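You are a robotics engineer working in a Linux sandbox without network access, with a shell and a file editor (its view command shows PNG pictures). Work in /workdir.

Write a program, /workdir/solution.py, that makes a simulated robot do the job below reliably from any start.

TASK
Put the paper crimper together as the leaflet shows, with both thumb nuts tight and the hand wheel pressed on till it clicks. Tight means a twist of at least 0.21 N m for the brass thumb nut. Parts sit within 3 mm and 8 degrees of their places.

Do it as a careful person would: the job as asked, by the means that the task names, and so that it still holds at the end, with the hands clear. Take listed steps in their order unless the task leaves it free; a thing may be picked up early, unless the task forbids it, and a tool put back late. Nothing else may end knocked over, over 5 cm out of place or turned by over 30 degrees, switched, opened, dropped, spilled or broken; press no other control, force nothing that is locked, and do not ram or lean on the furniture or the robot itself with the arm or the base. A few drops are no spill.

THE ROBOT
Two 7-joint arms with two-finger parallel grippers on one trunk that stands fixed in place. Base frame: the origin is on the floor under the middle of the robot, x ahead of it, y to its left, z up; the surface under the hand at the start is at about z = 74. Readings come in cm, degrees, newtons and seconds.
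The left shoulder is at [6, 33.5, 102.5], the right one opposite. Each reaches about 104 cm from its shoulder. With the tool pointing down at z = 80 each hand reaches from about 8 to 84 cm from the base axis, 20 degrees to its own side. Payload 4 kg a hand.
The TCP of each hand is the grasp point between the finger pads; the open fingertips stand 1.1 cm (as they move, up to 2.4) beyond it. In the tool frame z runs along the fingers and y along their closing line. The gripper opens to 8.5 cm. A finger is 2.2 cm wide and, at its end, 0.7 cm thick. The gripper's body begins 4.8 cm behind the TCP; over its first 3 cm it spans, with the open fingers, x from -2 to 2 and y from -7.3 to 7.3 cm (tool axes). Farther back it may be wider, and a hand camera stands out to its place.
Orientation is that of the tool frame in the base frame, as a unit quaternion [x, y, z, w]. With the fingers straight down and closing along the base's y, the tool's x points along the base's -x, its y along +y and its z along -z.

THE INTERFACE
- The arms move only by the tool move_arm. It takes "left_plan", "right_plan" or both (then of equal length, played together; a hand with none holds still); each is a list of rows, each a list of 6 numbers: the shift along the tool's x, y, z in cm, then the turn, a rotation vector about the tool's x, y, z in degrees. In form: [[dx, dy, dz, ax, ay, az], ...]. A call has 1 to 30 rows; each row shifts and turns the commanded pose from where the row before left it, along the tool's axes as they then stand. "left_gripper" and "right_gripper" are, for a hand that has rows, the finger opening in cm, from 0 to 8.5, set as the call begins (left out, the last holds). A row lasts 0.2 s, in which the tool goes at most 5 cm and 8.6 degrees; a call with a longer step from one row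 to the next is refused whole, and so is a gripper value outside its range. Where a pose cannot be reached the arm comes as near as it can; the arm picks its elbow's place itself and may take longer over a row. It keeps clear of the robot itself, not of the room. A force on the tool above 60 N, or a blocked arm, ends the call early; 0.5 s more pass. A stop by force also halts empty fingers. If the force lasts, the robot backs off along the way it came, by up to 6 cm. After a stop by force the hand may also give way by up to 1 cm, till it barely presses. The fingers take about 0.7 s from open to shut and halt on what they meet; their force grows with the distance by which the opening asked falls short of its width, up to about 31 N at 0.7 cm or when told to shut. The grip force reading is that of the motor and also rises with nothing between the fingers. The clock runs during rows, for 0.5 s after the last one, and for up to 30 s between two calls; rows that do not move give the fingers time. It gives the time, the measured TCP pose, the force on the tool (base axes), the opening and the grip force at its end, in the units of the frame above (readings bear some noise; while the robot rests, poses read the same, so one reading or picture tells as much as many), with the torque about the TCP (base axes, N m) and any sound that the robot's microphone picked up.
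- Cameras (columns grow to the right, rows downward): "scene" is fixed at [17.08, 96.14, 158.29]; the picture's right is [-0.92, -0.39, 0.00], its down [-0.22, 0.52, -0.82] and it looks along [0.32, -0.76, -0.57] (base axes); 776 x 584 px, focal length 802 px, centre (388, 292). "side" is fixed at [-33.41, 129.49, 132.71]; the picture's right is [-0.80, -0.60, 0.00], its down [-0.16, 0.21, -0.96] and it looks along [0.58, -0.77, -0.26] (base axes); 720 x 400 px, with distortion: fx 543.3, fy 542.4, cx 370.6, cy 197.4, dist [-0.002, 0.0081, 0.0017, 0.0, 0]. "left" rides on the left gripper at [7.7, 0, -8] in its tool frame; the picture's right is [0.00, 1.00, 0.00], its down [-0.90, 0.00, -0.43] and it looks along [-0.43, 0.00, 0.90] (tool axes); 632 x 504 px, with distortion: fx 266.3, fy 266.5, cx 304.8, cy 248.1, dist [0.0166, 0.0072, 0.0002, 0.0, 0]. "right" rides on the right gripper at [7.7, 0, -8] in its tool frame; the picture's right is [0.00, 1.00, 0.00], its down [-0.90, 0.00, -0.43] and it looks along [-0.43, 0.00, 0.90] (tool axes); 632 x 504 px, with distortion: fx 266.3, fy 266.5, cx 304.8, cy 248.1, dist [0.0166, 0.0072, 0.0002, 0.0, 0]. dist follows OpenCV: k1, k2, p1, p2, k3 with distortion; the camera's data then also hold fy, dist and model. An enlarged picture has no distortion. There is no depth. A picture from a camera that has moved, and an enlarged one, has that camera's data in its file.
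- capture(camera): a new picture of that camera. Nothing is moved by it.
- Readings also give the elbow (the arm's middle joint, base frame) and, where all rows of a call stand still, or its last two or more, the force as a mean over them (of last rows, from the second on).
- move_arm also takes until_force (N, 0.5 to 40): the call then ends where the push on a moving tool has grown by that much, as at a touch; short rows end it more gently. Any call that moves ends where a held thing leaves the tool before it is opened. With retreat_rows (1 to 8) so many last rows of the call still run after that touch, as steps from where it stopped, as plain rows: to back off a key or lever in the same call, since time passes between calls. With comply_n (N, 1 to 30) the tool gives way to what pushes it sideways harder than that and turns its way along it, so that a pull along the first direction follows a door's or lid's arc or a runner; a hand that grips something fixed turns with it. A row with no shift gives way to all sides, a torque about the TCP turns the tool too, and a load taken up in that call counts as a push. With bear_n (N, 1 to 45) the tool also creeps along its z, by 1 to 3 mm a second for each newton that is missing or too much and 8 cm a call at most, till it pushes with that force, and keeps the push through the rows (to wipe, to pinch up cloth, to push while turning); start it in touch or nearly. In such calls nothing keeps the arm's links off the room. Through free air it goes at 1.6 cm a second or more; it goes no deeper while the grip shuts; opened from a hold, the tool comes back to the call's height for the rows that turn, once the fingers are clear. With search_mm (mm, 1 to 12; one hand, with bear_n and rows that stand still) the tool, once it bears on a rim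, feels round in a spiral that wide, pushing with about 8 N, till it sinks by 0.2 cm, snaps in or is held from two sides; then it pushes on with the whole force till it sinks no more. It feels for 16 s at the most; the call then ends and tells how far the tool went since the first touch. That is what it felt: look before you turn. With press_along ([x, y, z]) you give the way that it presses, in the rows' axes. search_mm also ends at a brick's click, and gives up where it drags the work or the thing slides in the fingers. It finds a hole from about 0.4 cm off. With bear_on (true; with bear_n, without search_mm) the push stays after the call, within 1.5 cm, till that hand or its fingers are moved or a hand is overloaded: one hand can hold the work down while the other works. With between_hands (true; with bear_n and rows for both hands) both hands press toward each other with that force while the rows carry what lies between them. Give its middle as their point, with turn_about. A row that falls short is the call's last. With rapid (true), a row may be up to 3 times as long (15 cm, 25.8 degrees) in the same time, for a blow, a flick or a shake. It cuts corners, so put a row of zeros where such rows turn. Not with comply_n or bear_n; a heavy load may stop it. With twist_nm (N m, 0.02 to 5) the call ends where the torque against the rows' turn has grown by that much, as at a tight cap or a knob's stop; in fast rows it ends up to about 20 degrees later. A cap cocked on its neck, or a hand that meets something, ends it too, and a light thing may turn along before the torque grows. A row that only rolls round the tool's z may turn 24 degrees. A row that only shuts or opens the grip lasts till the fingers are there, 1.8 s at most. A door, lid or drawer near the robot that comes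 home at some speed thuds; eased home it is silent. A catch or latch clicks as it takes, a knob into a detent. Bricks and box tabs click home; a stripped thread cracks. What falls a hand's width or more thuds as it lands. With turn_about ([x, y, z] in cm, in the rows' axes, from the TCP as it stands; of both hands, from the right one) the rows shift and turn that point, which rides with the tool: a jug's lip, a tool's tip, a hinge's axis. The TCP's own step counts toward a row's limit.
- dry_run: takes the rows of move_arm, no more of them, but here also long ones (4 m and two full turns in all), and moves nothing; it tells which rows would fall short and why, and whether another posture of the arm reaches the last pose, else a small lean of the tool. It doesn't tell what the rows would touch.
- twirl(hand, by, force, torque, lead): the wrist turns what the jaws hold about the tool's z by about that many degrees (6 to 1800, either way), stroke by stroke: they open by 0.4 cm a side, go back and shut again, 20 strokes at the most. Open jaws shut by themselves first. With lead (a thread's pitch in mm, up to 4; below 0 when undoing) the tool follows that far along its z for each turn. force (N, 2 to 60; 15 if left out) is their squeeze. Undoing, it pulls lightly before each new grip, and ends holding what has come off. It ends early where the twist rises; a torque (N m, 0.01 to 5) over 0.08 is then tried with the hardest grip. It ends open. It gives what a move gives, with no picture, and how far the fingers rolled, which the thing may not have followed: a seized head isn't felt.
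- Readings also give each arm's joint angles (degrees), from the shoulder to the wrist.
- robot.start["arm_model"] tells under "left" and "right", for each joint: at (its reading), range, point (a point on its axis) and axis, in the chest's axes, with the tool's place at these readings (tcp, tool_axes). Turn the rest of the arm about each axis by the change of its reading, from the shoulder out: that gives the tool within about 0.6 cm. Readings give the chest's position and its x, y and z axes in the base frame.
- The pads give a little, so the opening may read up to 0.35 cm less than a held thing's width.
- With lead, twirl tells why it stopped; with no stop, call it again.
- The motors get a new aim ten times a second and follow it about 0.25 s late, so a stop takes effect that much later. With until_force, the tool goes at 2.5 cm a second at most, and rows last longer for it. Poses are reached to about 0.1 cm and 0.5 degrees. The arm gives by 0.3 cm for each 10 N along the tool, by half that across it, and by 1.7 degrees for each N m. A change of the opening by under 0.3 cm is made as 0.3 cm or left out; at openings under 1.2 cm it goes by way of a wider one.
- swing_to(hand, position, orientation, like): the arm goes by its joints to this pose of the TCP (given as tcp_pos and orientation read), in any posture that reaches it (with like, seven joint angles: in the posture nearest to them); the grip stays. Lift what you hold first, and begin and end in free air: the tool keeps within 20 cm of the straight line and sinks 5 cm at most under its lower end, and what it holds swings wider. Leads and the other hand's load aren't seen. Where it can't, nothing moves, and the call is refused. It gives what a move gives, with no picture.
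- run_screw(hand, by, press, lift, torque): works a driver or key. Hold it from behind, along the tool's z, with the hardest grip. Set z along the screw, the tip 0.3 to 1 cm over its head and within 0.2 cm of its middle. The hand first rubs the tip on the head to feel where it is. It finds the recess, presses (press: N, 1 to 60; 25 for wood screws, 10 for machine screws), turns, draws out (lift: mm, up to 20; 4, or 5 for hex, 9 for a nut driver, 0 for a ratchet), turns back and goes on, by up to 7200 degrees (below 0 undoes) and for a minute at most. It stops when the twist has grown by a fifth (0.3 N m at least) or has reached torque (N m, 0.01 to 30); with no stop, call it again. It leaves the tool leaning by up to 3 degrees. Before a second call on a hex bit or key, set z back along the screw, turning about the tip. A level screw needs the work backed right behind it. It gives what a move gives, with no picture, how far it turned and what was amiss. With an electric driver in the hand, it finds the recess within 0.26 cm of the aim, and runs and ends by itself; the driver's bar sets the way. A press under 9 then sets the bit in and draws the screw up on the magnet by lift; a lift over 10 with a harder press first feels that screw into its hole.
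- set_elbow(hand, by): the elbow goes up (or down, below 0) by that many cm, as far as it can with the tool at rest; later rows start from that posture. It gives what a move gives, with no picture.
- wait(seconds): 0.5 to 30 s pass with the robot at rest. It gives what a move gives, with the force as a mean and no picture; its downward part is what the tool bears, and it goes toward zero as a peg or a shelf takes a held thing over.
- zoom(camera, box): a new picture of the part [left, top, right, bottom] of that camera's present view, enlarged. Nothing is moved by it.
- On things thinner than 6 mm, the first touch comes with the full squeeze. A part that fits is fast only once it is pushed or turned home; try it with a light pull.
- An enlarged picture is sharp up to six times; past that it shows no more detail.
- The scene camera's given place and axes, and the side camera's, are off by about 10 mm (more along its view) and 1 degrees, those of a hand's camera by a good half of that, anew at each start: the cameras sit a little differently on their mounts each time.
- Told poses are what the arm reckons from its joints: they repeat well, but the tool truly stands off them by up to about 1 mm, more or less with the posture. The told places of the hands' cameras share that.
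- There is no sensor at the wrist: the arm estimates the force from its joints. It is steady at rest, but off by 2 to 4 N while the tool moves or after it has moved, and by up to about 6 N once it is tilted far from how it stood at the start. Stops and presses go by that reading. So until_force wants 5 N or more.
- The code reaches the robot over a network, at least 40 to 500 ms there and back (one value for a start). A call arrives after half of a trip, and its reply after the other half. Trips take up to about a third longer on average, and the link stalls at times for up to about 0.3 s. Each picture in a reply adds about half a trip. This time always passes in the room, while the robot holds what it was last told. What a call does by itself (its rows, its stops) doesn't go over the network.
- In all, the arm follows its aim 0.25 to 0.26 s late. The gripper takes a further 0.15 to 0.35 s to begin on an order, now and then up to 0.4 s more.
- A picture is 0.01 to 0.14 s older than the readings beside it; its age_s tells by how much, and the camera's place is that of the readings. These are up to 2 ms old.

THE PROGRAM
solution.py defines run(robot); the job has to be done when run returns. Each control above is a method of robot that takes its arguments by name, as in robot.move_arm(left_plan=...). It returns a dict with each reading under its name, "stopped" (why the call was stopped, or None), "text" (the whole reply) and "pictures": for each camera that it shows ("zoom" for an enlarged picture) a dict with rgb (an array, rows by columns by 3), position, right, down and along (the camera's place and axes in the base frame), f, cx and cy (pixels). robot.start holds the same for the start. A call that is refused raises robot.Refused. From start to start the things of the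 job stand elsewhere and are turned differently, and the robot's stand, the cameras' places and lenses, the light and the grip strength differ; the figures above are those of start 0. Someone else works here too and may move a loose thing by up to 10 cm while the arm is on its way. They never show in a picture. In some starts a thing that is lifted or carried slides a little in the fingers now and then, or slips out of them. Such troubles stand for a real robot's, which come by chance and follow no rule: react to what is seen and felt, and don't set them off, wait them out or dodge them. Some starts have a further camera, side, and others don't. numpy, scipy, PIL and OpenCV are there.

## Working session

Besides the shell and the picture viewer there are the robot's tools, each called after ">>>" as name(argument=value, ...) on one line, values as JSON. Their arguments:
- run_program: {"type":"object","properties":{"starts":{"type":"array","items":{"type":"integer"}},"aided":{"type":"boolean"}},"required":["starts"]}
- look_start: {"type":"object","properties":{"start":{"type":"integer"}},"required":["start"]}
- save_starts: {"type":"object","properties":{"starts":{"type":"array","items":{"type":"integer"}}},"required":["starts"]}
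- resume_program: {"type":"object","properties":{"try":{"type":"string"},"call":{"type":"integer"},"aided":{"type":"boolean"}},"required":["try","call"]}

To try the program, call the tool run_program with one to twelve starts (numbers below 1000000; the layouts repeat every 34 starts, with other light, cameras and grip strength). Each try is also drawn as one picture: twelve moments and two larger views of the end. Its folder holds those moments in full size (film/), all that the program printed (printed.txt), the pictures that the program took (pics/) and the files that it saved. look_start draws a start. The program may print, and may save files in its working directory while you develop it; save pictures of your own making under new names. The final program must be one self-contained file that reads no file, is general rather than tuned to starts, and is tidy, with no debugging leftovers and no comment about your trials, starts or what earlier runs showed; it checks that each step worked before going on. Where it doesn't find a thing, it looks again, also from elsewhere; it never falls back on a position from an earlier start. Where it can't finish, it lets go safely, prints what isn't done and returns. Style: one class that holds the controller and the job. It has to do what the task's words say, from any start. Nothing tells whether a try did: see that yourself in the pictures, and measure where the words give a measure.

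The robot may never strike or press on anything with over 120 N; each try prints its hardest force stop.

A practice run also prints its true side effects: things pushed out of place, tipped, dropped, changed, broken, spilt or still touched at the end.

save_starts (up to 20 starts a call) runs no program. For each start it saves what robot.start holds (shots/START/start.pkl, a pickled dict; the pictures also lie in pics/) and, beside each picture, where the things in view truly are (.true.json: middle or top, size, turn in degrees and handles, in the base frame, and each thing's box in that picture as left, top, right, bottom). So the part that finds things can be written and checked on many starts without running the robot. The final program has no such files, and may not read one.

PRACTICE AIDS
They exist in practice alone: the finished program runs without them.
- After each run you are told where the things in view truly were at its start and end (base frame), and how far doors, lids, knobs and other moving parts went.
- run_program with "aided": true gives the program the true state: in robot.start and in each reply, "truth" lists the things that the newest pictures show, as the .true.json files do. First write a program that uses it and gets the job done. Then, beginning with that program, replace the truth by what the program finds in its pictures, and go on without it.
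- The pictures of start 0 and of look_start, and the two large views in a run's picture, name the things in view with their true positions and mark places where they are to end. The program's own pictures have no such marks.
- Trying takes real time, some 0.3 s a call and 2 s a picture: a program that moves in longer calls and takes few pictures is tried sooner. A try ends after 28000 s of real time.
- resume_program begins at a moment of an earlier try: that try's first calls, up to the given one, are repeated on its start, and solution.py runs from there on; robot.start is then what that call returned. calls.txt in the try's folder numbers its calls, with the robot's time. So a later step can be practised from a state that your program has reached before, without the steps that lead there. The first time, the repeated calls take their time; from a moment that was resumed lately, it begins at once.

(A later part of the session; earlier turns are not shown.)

```bash
cd /workdir && cat src/c_robot.py src/d_parts.py
```

```text
# ---------------------------------------------------------------- the arms and their grippers

SHOULDER = {"left": np.array([6, 33.5, 102.5]), "right": np.array([6, -33.5, 102.5])}
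OTHER = {"left": "right", "right": "left"}
UPPER_ARM, FOREARM, HAND_LENGTH, REACH = 42.05, 31.45, 30.95, 72.9
MOUNT = pose((7.7, 0, -8)) @ turn(EY, -25.5) @ turn(EZ, 90)
BULGES = np.array([(x, side * y, z, 1) for x, y, z in ((11.2, 2.5, -6.6), (-8, 2.5, -8), (0, 7.4, -7)) for side in (-1, 1)])
PICTURE = Record(size=np.array([632, 504]), f=266.3, centre=np.array([305, 248]))


def wrapped(degrees):
    return (degrees + 180) % 360 - 180


def pointing_down(position, heading, lean=(0, 0, 0)):
    """A tool pose: its camera toward the heading, and the whole then leant by a rotation vector."""
    return pose(position, Rotation.from_rotvec(lean).as_matrix()) @ turn(EZ, heading) @ turn(EX, 180)


def attitude(T):
    """The heading and lean of a tool pose."""
    lean = unit(np.cross(-EZ, T[:3, 2])) * np.arccos(np.clip(-T[2, 2], -1, 1))
    ahead = Rotation.from_rotvec(-lean).apply(T[:3, 0])
    return np.degrees(np.arctan2(ahead[1], ahead[0])), lean


def wrist_of(tools):
    return tools[..., :3, 3] - HAND_LENGTH * tools[..., :3, 2]


def posture(hand, tools, elbow=None):
    """The arm's stretch and the wrist's roll and bend at tool poses; with the elbow up, unless it is given."""
    line = wrist_of(tools) - SHOULDER[hand]
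    span, along = np.linalg.norm(line, axis=-1), unit(line)
    cos = np.clip((span ** 2 + FOREARM ** 2 - UPPER_ARM ** 2) / (2 * span * FOREARM), -1, 1)[..., None]
    forearm = along * cos - unit(EZ - along * along[..., 2:]) * np.sqrt(1 - cos ** 2)
    if elbow is not None:
        forearm = unit(wrist_of(tools) - elbow)
    x, y, z = (dot(forearm, tools[..., :3, k]) for k in range(3))
    return span, np.degrees(np.arctan2(y, x)), np.degrees(np.arccos(np.clip(z, -1, 1)))


def bearing_of(hand, T):
    """The direction from the shoulder to the wrist, in degrees about the upright."""
    return np.degrees(np.arctan2(*(wrist_of(T) - SHOULDER[hand])[1::-1]))


def easy_joints(hand, T):
    """Roughly the joint angles that reach a tool pose with the elbow up."""
    _, roll, bend = posture(hand, T)
    side = 1 if hand == "right" else -1
    return [float(angle) for angle in (side * bearing_of(hand, T), 40, -15, 65, 15, bend, side * roll)]


def elbow_sag(hand, T, elbow):
    """How far the elbow is below a posture near the top of its circle, if it has swung well out of that."""
    along = unit(wrist_of(T) - SHOULDER[hand])
    up, out = unit(EZ - along * along[2]), elbow - SHOULDER[hand]
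    out = out - along * (out @ along)
    return 0.95 * np.linalg.norm(out) * up[2] - out[2] if unit(out) @ up < 0.75 else 0


def strain(hand, tools):
    """How awkward tool poses are for an arm; endless for those that it can't take."""
    span, roll, bend = posture(hand, tools)
    lean = np.degrees(np.arccos(np.clip(-tools[..., 2, 2], -1, 1)))
    cost = (lean / 25) ** 2 + (np.maximum(span - 68, 0) / 4) ** 2 + (np.maximum(np.abs(roll) - 110, 0) / 50) ** 2
    able = (span < REACH) & (span > 34) & (np.abs(roll) < 165) & (bend > 22) & (bend < 108) & (lean < 66)
    lowest = (tools[..., 2, :] @ BULGES.T).min(-1)
    return np.where(able & (lowest > TABLE + 0.3), cost, np.inf)


def within_reach(hand, T, pivot=None, reach=REACH):
    """The pose leant about a pivot toward the shoulder, as far as the arm's length demands."""
    pivot = T[:3, 3] if pivot is None else pivot
    a, b = wrist_of(T) - pivot, SHOULDER[hand] - pivot
    limit = (a @ a + b @ b - reach ** 2) / (2 * np.linalg.norm(a) * np.linalg.norm(b))
    excess = np.degrees(np.arccos(np.clip(unit(a) @ unit(b), -1, 1)) - np.arccos(np.clip(limit, -1, 1)))
    return pose(pivot) @ turn(unit(np.cross(a, b)), max(excess, 0)) @ pose(-pivot) @ T


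def viewpoint(hand, target, distance, heading, lean=(0, 0, 0)):
    """A tool pose whose camera sees the target clear of the fingers."""
    sight = MOUNT[:3, 3] + distance * unit(np.array([-0.1, 0, 1]))
    return within_reach(hand, pointing_down(target, heading, lean) @ pose(-sight), np.array(target, float), 70)


def between(A, B, spin=0.0):
    """Poses on the straight way from A to B; the heading changes the way that is nearest to spin."""
    (heading, lean), (final_heading, final_lean) = attitude(A), attitude(B)
    spin += wrapped(final_heading - heading - spin)
    n = max(gap(A, B)[0] / 4, (abs(spin) + np.degrees(np.linalg.norm(final_lean - lean))) / 8, 1)
    return [pointing_down(A[:3, 3] + t * (B[:3, 3] - A[:3, 3]), heading + t * spin, lean + t * (final_lean - lean))
            for t in np.linspace(0, 1, int(np.ceil(n)) + 1)[1:]]


def rows_through(poses, pace):
    """The rows of move_arm that lead through the poses."""
    rows = []
    for A, B in zip(poses, poses[1:]):
        length, angle = gap(A, B)
        n = int(np.ceil(max(length / pace, angle / 8.4, 1)))
        way = [nudged(A, offset(A, B) * k / n) for k in range(n + 1)]
        for P, Q in zip(way, way[1:]):
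            rows.append((offset(np.eye(4), inverse(P) @ Q) * np.repeat([1, 180 / np.pi], 3)).tolist())
    return rows


def fingertip(opening):
    """How far the fingertips stand beyond the TCP."""
    return np.sqrt(5.75 ** 2 - (opening / 2 - 0.57) ** 2) - 3.3


def prism(xs, section):
    """A convex solid between two values of x, given by its section in y and z."""
    corners = np.array([(x, y, z) for x in xs for y, z in section], float)
    return Record(corners=corners, planes=np.unique(ConvexHull(corners).equations.round(6), axis=0))


@cache
def gripper(width, play=0.0):
    """The hand in the tool's axes, its fingers with play outward: pads, fingers, links, body and camera."""
    inner, tip, solids = width / 2, fingertip(width), []
    back = inner + 0.72 + play
    for side, (half, section) in product((-1, 1), (
            (1.1, [(inner, tip), (back, tip), (back, tip - 3.75), (inner, tip - 3.75)]),
            (0.8, [(back, tip - 0.2), (back + 0.65, tip - 0.6), (back + 0.8, tip - 4.4), (back, tip - 4.4)]),
            (2.0, [(inner, tip - 4.3), (back, tip - 3.75), (back + 2.3, tip - 4.5), (7.4, -7), (7.4, -11), (0.5, -11), (0.5, -7.5)]))):
        solids.append(prism((-half, half), [(side * y, z) for y, z in section]))
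    for xs, half, front, rear in (((-2, 2), 4, -5.8, -8), ((-4.6, 4.6), 4.9, -7.6, -36), ((-8, -3), 2.5, -8, -22),
                                  ((5.4, 11.2), 2.5, -6.6, -12)):
        solids.append(prism(xs, [(-half, front), (half, front), (half, rear), (-half, rear)]))
    return Record(solids=solids, points=np.concatenate([solid.corners for solid in solids]),
                  bodies=hull([solid.planes for solid in solids]), in_sight=Record(solids=solids[:-2]))


# ---------------------------------------------------------------- the crimper (x ahead, y along the rollers)

TABLE, BOARD = 74.0, 0.9
SIDES = (1, -1)


def frame_shape():
    solids = [box((-8, 8), (-9.3, 9.3), (0, 1.35), 0.1)]
    for side in SIDES:
        solids += [rod((-1.52 * side, 6.7 * side, 9), (-1.52 * side, 6.7 * side, 11), 0.3),
                   box((-0.8, 0.8), (6 * side, 7.4 * side), (1, 2.8), 0.08)]
        for face in SIDES:
            solids += [box((0.64 * face, 2.39 * face), (6 * side, 7.4 * side), (1, 9.17), 0.08),
                       box((0.8 * face, 2.39 * face), (5.5 * side, 6.1 * side), (1, 3.45), 0.08),
                       rod((5.5 * face, 3 * side, 1), (5.5 * face, 3 * side, 2.75), 0.3)]
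    return shape(solids)


def board_shape():
    """The board round the frame, with the holders of bridge, rollers and wheel."""
    solids = [box((-9.5, 18.5), (-36, 36), (-3, 0))]
    for side in SIDES:
        solids += [box((4.3, 9.7), 23.5 + side * np.array([4.55, 5.45]), (0, 1)),
                   box((3.9, 7.1), -30.9 + side * np.array([1.0, 1.5]), (0, 1.5))]
        for middle in (23.5, -22.5):
            ys = middle + side * np.array([6.4, 7.2])
            solids += [box(14.3 + face * np.array([0.65, 1.45]), ys, (0, 2.5)) for face in SIDES]
    return shape(solids)


def roller_shape(stub):
    solids = [rod((0, -5.4, 0), (0, 5.4, 0), 1.5), rod((0, -9.4 if stub else -9, 0), (0, 9, 0), 0.6)]
    return shape(solids + [rod((0, -11.2, 0), (0, -9, 0), 0.39)] * stub)


FORMS = dict(
    table=shape([box((0, 200), (-200, 200), (TABLE - 10, TABLE))], step=100),
    leaflet=shape([box((0, 1), (-25, 25), (0, 32))], step=1.5),
    frame=frame_shape(), board=board_shape(), purple=roller_shape(False), teal=roller_shape(True),
    wood=shape([box((-2.1, 2.1), (-4.8, 4.8), (-1.7, 1.7))],
               [((0, 3 * side, 1.7 * face), face * EZ, 0.36) for side in SIDES for face in SIDES]),
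    bearing=shape([box((-half, half), ys, (-0.95, 0.95), 0.05)
                   for half, ys in ((1.1, (0.075, 1.85)), (0.59, (-1.5, 0.1)), (1.1, (-1.85, -1.47)))], step=0.2),
    bridge=shape([box((-2.4, 2.4), (-8, 8), (-0.4, 0.4))],
                 [((-1.52 * side, 6.7 * side, 0.4 * face), face * EZ, 0.38) for side in SIDES for face in SIDES]),
    nut=shape([rod((0, 0, -0.35), (0, 0, 0.75), 1.4, 12), rod((0, 0, -0.75), (0, 0, -0.3), 0.69)],
              [((0, 0, 0.75 * face), face * EZ, 0.33) for face in SIDES], 0.2),
    wheel=shape([rod((0, -0.9, 0), (0, 0.9, 0), 2.2)], [((0, 0.9 * face, 0), face * EY, 0.425) for face in SIDES], 0.25))

LYING, ON_SIDE, ON_END = np.eye(4), turn(EY, 90), turn(EX, 90)

# The ways that each part can rest: its attitude, the turn about the upright after which it looks the same,
# and how many regrasps it is from the rest out of which it goes to its seat.
RESTS = dict(
    frame=[(LYING, 180, 0)], purple=[(LYING, 180, 0)], teal=[(LYING, 360, 0)],
    bridge=[(LYING, 180, 0), (turn(EY, 180), 180, 1)],
    wood=[(LYING, 180, 0), (ON_SIDE, 180, 2), (ON_END, 180, 1)],
    nut=[(LYING, 30, 0), (turn(EX, 180), 30, 2), (ON_END, 360, 1)],
    bearing=[(LYING, 360, 0), (ON_SIDE, 360, 1), (ON_END, 180, 1), (inverse(ON_END), 180, 1)],
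    wheel=[(LYING, 180, 1), (ON_END, 1, 0)])

# Colours as logarithms of red / green, blue / green and green, less those of the mat: mean and spread.
TINTS = dict(
    mat=((0, 0, -0.1), (0.02, 0.025, 0.35)), table=((0.2, -0.265, 0.15), (0.025, 0.045, 0.35)),
    frame=((0.09, -0.11, 0.3), (0.03, 0.04, 0.35)), bridge=((0.065, -0.05, 0.4), (0.03, 0.035, 0.35)),
    wood=((0.3, -0.39, -0.05), (0.04, 0.06, 0.4)), nut=((0.25, -0.78, -0.1), (0.1, 0.16, 0.55)),
    bearing=((0.07, -0.005, -0.9), (0.025, 0.04, 0.45)), wheel=((1.05, -0.07, -1), (0.25, 0.12, 0.5)),
    purple=((0.35, 0.52, -0.55), (0.1, 0.15, 0.5)), teal=((-0.78, 0, -0.1), (0.25, 0.08, 0.5)))
GLINTING = ("nut", "bridge", "frame")

COUNTS = dict(purple=1, teal=1, bridge=1, wheel=1, wood=2, bearing=4, nut=2)
HOLDERS = dict(purple=shift(14.3, 23.5, 1.8), teal=shift(14.3, -22.5, 1.8), bridge=shift(7, 23.5, 1.4), wheel=shift(5.5, -30.9, 2.2))
LEAFLET = shift(22.5, 0, -BOARD) @ turn(EY, 27)


def seat(kind, name, T, entry, way=EZ, rest=0.0):
    """A part's place in the frame. It comes from the side of way, meets the frame at the distance entry and slides on to rest."""
    return Record(kind=kind, name=name, T=T, entry=entry, way=way, rest=rest)


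def bearing_seats(level, height):
    return [seat("bearing", f"{level} {name} bearing block", turn(EZ, yaw) @ shift(0, 7.4, height), 10.1 - height)
            for name, yaw in (("left", 0), ("right", 180))]


STEPS = [[seat("wood", "rear wooden block", shift(5.5, 0, 3.05), 1.5), seat("wood", "front wooden block", shift(-5.5, 0, 3.05), 1.5)],
         [seat("purple", "purple roller", shift(z=3.4), 6.35)],
         bearing_seats("lower", 4.95),
         [seat("teal", "teal roller", shift(z=6.5), 3.25)],
         bearing_seats("upper", 8.05),
         [seat("bridge", "bridge", shift(z=9.55), 1.85)],
         [seat("nut", "left thumb nut", shift(-1.52, 6.7, 10.7), 1.05, rest=0.55),
          seat("nut", "right thumb nut", shift(1.52, -6.7, 10.7), 1.05, rest=0.55)],
         [seat("wheel", "hand wheel", shift(0, -10.3, 6.5), 1.8, -EY, 0.2)]]


def turns(axis, step, flip=None):
    """All turns about an axis in such steps, and the same after a half turn about the axis flip."""
    ways = [turn(axis, angle) for angle in np.arange(0, 360, step)]
    return np.array(ways + [way @ turn(flip, 180) for way in ways if flip is not None])


SYMMETRIES = dict(wood=turns(EZ, 180, EY), purple=turns(EY, 5, EZ), teal=turns(EY, 5), bearing=turns(EY, 180),
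                  bridge=turns(EZ, 180), nut=turns(EZ, 30), wheel=turns(EY, 7.5, EZ))


def pinch(width, face, offsets, depths, across=EX, middle=(0, 0, 0), most=180):
    """Two faces to grip, and the ways to do so: slanted by up to most, shifted along them, the tips so deep past their middle."""
    base = pointing_down(middle, 0 if across is EY else 90)
    return Record(width=width, face=face, offsets=offsets, depths=depths, most=most, T=ON_SIDE @ base if across is EZ else base)


ROLLER_PINCH = pinch(3.0, (5.4, 0.6), (0, -1.2, 1.2, -2.4, 2.4), (0.6, 0.9, 1.2), most=30)
PINCHES = dict(
    wood=[pinch(4.2, (4.8, 1.7), (0, -1.2, 1.2, -2.4, 2.4), (-0.6, 0, 0.6, 1.2)),
          pinch(3.4, (4.8, 2.1), (0,), (-0.6, 0.3, 1.2), EZ)],
    purple=[ROLLER_PINCH], teal=[ROLLER_PINCH],
    bearing=[pinch(2.2, (0.89, 0.95), np.arange(-4, 5) * 0.3, (-0.1, 0.25, 0.6, 0.9), middle=(0, 0.96, 0)),
             pinch(3.7, (1.1, 0.95), (0, -0.5, 0.5), (-0.2, 0.1, 0.4, 0.7), EY),
             pinch(1.9, (0.89, 1.1), (0, -0.5, 0.5), (0, 0.4, 0.8), EZ, (0, 0.96, 0))],
    bridge=[pinch(4.8, (8, 0.4), (0, -1.2, 1.2), (-0.8, -0.5, -0.2, 0.15, 0.5, 0.9))],
    nut=[pinch(2.7, (0.36, 0.55), (0, -0.5, 0.5, -0.8, 0.8), (0.15, 0.3, 0.45, 0.7), middle=(0, 0, 0.2)),
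         pinch(1.5, (0.55, 0.55), (0, -0.5, 0.5), (0.2, 0.6), EZ)],
    wheel=[pinch(4.4, (0.9, 0.6), (0, -0.4, 0.4), (0.3, 0.6, 0.9, 1.2))])


@cache
def grasps(kind):
    """The ways to hold a part: poses of the tool in the part's axes, with their widths and how poor the hold is."""
    found = []
    for faces in PINCHES[kind]:
        tip, hand, rows = fingertip(faces.width), gripper(faces.width + 0.4), []
        grid = np.array([(x, 0, z) for x, z in product(*(np.linspace(-half, half, int(half / 0.06)) for half in faces.face))])
        for slant, heading, aside, depth in product(np.arange(-172.5, 181, 7.5), (0, 180), faces.offsets, faces.depths):
            T = turn(EY, slant) @ turn(EZ, heading) @ shift(aside, 0, depth - tip)
            local = apply(inverse(T), grid)
            touched = grid[(np.abs(local[:, 0]) < 1.1) & (local[:, 2] < tip - 0.05) & (local[:, 2] > tip - 3.75)]
            if abs(slant) <= faces.most and len(touched) > 3:
                rows.append((faces.T @ T, len(touched), np.linalg.norm(apply(faces.T, touched.mean(0))), aside))
        fullest = np.percentile([row[1] for row in rows], 80)
        for T, area, lever, aside in rows:
            if area > 0.14 * fullest and distance(hand.bodies, apply(inverse(T), FORMS[kind].skin)).min() > 0.1:
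                found.append((T, faces.width, 0.4 * max(fullest / area - 1, 0) + (lever / 2.2) ** 2 + 0.1 * abs(aside)))
    poses, widths, costs = map(np.array, zip(*found))
    return Record(poses=poses, widths=widths, costs=costs)
```

```bash
cd /workdir && cat src/e_find.py
```

```text
# ---------------------------------------------------------------- finding parts

CELL = 0.4
GRID = np.moveaxis(np.mgrid[-15:15:CELL, -16:16:CELL, 0:15:CELL], 0, -1)


def mat_tint(view):
    """The tint of the mat, which is the bluest of the large areas in a picture."""
    tints = view.tint[::4, ::4].reshape(-1, 3)
    order = np.argsort(tints[:, 0] - tints[:, 1])
    tint = np.median(tints[order[len(order) // 14:len(order) // 6]], axis=0)
    misses = np.abs(tints - tint)[:, :2].max(1)
    return np.median(tints[misses < misses.min() + 0.05], axis=0)


def mat_mask(view, board):
    """Which pixels have the mat behind them."""
    pixels = np.dstack(np.meshgrid(*(np.arange(2, n, 4) for n in PICTURE.size)))
    local = apply(inverse(board), cast(view, pixels.reshape(-1, 2), board[2, 3]))
    inside = (np.abs(local[:, :2] - (4.5, 0)) < (12.8, 34.8)).all(1).reshape(pixels.shape[:2])
    return cv2.resize(inside.astype(np.float32), view.rgb.shape[1::-1])


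def likeness(kind, view, glints=True):
    """For each pixel, how likely it is by its colour to show that kind of part."""
    odds = {name: np.exp(-0.5 * (((view.tint - np.float32(view.mat + mean)) / np.float32(spread)) ** 2).sum(2))
            for name, (mean, spread) in TINTS.items()}
    if kind == "wood":
        odds["wood"], odds["table"] = odds["wood"] + odds["table"] * view.on_mat, odds["table"] * (1 - view.on_mat)
    share = odds[kind] / (sum(odds.values()) + 0.003)
    return np.maximum(share, np.float32(0.6) * (view.rgb[..., :2].min(2) > 235)) if glints and kind in GLINTING else share


def evidence(kind, view, blur):
    """Maps to score outlines on: the products of the picture's gradients at a blur (px), and the part's colour."""
    image = cv2.GaussianBlur(view.smooth, (0, 0), blur)
    gx, gy = (cv2.Sobel(image, cv2.CV_32F, *order, scale=np.hypot(blur, 1.2) / 8) for order in ((1, 0), (0, 1)))
    return Record(edges=np.dstack([dot(gx, gx), dot(gx, gy), dot(gy, gy)]), colour=likeness(kind, view))


def scores(seen, maps, shifts=np.zeros((1, 2))):
    """How well an outline, moved by each of the shifts (px), follows edges and encloses the part's colour."""
    if seen.rim.sum() < 8:
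        return np.zeros(len(shifts)), np.zeros(len(shifts))
    pixels = seen.pixels + shifts[:, None]
    xx, xy, yy = np.moveaxis(sample(maps.edges, pixels), -1, 0)
    nx, ny = seen.normals.T
    across = xx * nx * nx + 2 * xy * nx * ny + yy * ny * ny
    clear = np.sqrt(np.maximum(2 * across - xx - yy, 0))
    edge = np.average(clear / (clear + 0.012), axis=1, weights=np.where(seen.rim, 1, 0.6))
    step = (0.3 * seen.scale[:, None] * seen.normals)[seen.rim]
    colour = sample(maps.colour, pixels[:, seen.rim] - step) - sample(maps.colour, pixels[:, seen.rim] + step)
    return edge, colour.mean(1)


def floor_under(bodies, point):
    """The height of the topmost body at a place."""
    column = np.c_[np.tile(point[:2], (150, 1)), TABLE + np.arange(150) / 10 - 0.05]
    return column[distance(bodies, column) < 0, 2].max(initial=TABLE - 0.05) + 0.05


def landings(spot, eye, ground):
    """The places on the line of sight to a spot that are just above some surface."""
    places, floors = [], []
    for place in np.linspace(spot, spot + (eye - spot) * 11 / (eye - spot)[2], 34):
        floor = floor_under(ground.bodies, place)
        if 0.4 < place[2] - floor < (2.1 if not places else 1.3) and all(abs(floor - other) > 0.8 for other in floors):
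            places, floors = places + [place], floors + [floor]
    return places or [spot]


def set_down(form, T, level, eye):
    """The pose moved along the line of sight until the shape's lowest point is on a level."""
    ray = T[:3, 3] - eye
    return pose(ray * (level - apply(T, form.corners)[:, 2].min()) / ray[2]) @ T


def unrest(form, T, ground):
    """By how much a pose sinks into the ground, or lacks its support on some side of its middle."""
    if ground is None:
        return 0
    points = apply(T, form.corners)
    gaps, away = distance(ground.bodies, points), (points - T[:3, 3])[:, :2]
    hanging = max(gaps[side > -0.3].min() for side in np.c_[away, -away].T)
    return min(max(0, -gaps.min() - 0.1) + max(0, hanging - 0.1), 0.7)


def slopes(place, radius, ground):
    """How a part may lie at a place, flat or tipped over a step: the tilt and the level of its lowest point."""
    if ground is None:
        return [(np.eye(4), TABLE + BOARD)]
    middle = floor_under(ground.bodies, place)
    levels, tilted = [middle], []
    for way in (EX, -EX, EY, -EY):
        ahead, behind = ([floor_under(ground.bodies, place + side * share * (radius + 0.5) * way) for share in (0.5, 1)]
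                         for side in SIDES)
        low, high = min(ahead), min(max(behind + [middle]), min(ahead) + 3.5)
        if high - low > 0.3:
            levels += [level for level in (low, high) if abs(level - middle) < 1.5 and np.abs(level - np.array(levels)).min() > 0.3]
            steepest = np.degrees(np.arctan(min(high - low + 0.6, 1.2 * radius) / min(radius, 3 + radius / 3)))
            tilted += [(turn(np.cross(EZ, way), share * steepest), low) for share in (0.35, 0.6, 0.85)]
    return [(np.eye(4), level) for level in levels] + tilted


def stances(kind, place, ground):
    """The attitudes that a part may have at a place: rotation, level of its lowest point, and how odd it is."""
    radius = FORMS[kind].radius
    ways = slopes(place, radius, ground)
    for rank, (rest, period, _) in enumerate(RESTS[kind]):
        for yaw in np.arange(0, period, np.clip(25 / radius, 4, min(12, period / 3 + 4))) - 90:
            for slope, level in ways:
                if rank < 2 or slope[2, 2] == 1:
                    yield slope @ turn(EZ, yaw) @ rest, level, 0.01 * rank + 0.01 * (slope[2, 2] < 1)


def upright_axis(T):
    """The one of a pose's axes, either way round, that points most nearly up."""
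    return max(np.r_[T[:3, :3].T, -T[:3, :3].T], key=lambda axis: axis[2])


def settle(kind, T, level, view, ground, reach=0.4):
    """Fit a part that rests on a level: flat if it nearly is, else with its tilt left free."""
    form, eye = FORMS[kind], view.camera[:3, 3]
    if ground is None:
        return fit(form, T, [view], (2, 2, 2, 1, 1, 5), 3 * reach)
    for width in (reach, 0.15):
        up = upright_axis(T)
        flat = up[2] > np.cos(np.radians(3))
        if flat:
            T = nudged(T, np.r_[0, 0, 0, np.cross(up, EZ)])
        sigmas = (0.6, 0.6, 0.04, 0.3, 0.3, 12) if flat else (0.6, 0.6, 0.15, 6, 6, 12)
        T, agreement = fit(form, set_down(form, T, level, eye), [view], sigmas, width)
    return T, agreement


def merit(kind, T, agreement, view, maps):
    """How sure a fitted pose is: about 1 for a part that is there, and less where little of it is in sight."""
    seen = outline(FORMS[kind], T, view, view.blockers)
    edge, colour = scores(seen, maps)
    return (0.4 * agreement + 0.6 * edge[0] + 0.3 * colour[0]) * min(1, 0.3 + seen.share)


def locate(kind, view, place, ground, guesses=(), span=None):
    """The best pose for a part that the view shows within a span of a place, and its merit."""
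    form, eye = FORMS[kind], view.camera[:3, 3]
    scale, span = view.f / ((place - eye) @ view.camera[:3, 2]), span or min(0.55 * form.radius, 4.5)
    steps = np.linspace(-span, span, 2 * int(min(span / 0.2, 9)) + 1) * scale
    coarse, fine = evidence(kind, view, 0.55 * (steps[1] - steps[0])), evidence(kind, view, max(0.5, 0.025 * scale))
    shifts, ranked = np.dstack(np.meshgrid(steps, steps)).reshape(-1, 2), []
    for stance, level, oddness in stances(kind, place, ground):
        T = set_down(form, pose(place) @ stance, level, eye)
        seen = outline(form, T, view, most=80)
        score = sum(scores(seen, coarse, shifts)) * min(1, 0.3 + seen.share)
        T[:3, 3] = cast(view, project(view, T[:3, 3]) + shifts[score.argmax()], T[2, 3])[0]
        ranked.append((score.max() - oddness - 0.3 * unrest(form, T, ground), T, level, oddness))
    results = []
    for _, T, level, oddness in sorted(ranked, key=lambda entry: -entry[0])[:12]:
        T, agreement = settle(kind, T, level, view, ground)
        results.append((T, merit(kind, T, agreement, view, fine) - oddness - 0.5 * unrest(form, T, ground)))
    for guess in guesses:
        T, agreement = fit(form, guess, [view], (0.4, 0.4, 0.08, 1.5, 1.5, 4), 0.4)
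        results.append((T, merit(kind, T, agreement, view, fine) + 0.02))
    # The boss of an upturned nut is brass on brass, so that pose earns less merit than it deserves.
    return max(results, key=lambda result: result[1] + 0.17 * (kind == "nut" and result[0][2, 2] < -0.7))


def spots(kind, view, known, count):
    """Places where the view shows a patch of a part's colour and size, apart from the known bodies."""
    step, radius = 0.3, FORMS[kind].radius
    xs, ys = np.meshgrid(np.arange(18, 100, step), np.arange(-65, 65, step))
    points = np.dstack([xs, ys, np.full_like(xs, TABLE + 2)])
    pixels = project(view, points)
    share = sample(likeness(kind, view, kind != "nut"), pixels) * ((pixels > 0) & (pixels < PICTURE.size)).all(2)
    share[share > 0.05] *= ~hidden(known, points[share > 0.05], view.camera[:3, 3])
    for _ in range(count):
        near, far = (cv2.GaussianBlur(share, (0, 0), width * radius / step) for width in (0.4, 1.0))
        best = np.unravel_index((near - far).argmax(), near.shape)
        if near[best] - far[best] < 0.1:
            return
        yield points[best]
        share[np.linalg.norm(points - points[best], axis=2) < radius + 0.3] = 0


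def carve(kind, views, frame, known):
    """For a grid of points round the frame: how surely all the views that show a point have the part's colour there."""
    points = apply(frame, GRID)
    shares = np.array([sample(likeness(kind, view), project(view, points)) for view in views])
    live, solid = (shares > 0.3).sum(0) >= 2, np.zeros(GRID.shape[:3])
    if live.any():
        covered = np.array([hidden(view.blockers, points[live], view.camera[:3, 3]) for view in views])
        solid[live] = np.maximum(shares[:, live], covered).min(0) * (covered.sum(0) < 2) * (distance(known, points[live]) > 0.2)
    return solid


def locate_freely(kind, views, frame, known):
    """The best pose, in any attitude, for a part that several views show on or by the frame, and its merit."""
    form, solid = FORMS[kind], carve(kind, views, frame, known)
    blurred = gaussian_filter(solid, 0.35 * form.radius / CELL)
    near = np.linalg.norm(GRID - GRID[np.unravel_index(blurred.argmax(), solid.shape)], axis=3) < 1.3 * form.radius
    if solid[near].sum() < 25:
        return frame, 0.0
    middle = np.average(GRID[near], axis=0, weights=solid[near])
    turned = Rotation.random(12000, random_state=0).as_matrix()
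    inner = 0.8 * form.skin[::len(form.skin) // 40] @ turned.transpose(0, 2, 1)
    places = middle + np.array(list(product((-1, 0, 1), repeat=3))) * min(0.2 * form.radius, 0.8)
    filling = np.array([map_coordinates(solid, ((inner + place - GRID[0, 0, 0]) / CELL).T, order=0).mean(0) for place in places])
    coarse, fine = ([evidence(kind, view, blur) for view in views] for blur in (3, 0.7))
    shifts, ranked = np.array(list(product(range(-12, 13, 4), repeat=2))), []
    for k in np.argsort(-filling.max(0))[:int(3000 / form.radius)]:
        T = frame @ pose(places[filling[:, k].argmax()], turned[k])
        ranked.append((sum(sum(scores(outline(form, T, view, view.blockers, 80), maps, shifts)).max()
                           for view, maps in zip(views, coarse)), T))
    results = []
    for _, T in sorted(ranked, key=lambda entry: -entry[0])[:25]:
        for reach in (0.7, 0.25):
            T, agreement = fit(form, T, views, (1, 1, 1, 15, 15, 15), reach)
        sunk = max(0, -distance(known, apply(T, form.skin)).min() - 0.15)
        results.append((T, np.sort([merit(kind, T, agreement, *pair) for pair in zip(views, fine)])[1:].mean() - 0.5 * sunk))
    return max(results, key=lambda result: result[1])


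def hand_eye(sightings, correction, frame):
    """The camera's correction and the frame's pose that fit the sightings (told camera pose, frame as seen from it)."""
    def misfit(x):
        C, F = nudged(correction, x[:6]), nudged(frame, x[6:])
        return np.concatenate([offset(told @ C @ seen, F) / np.repeat([0.06, 0.003], 3) for told, seen in sightings]
                              + [offset(np.eye(4), C) / [0.5, 0.5, 1, 0.015, 0.015, 0.015],
                                 [(F[2, 3] - TABLE - BOARD) / 0.15, F[0, 2] / 0.001, F[1, 2] / 0.001]])

    x = least_squares(misfit, np.zeros(12), loss="soft_l1", f_scale=2).x
    return nudged(correction, x[:6]), nudged(frame, x[6:])
```

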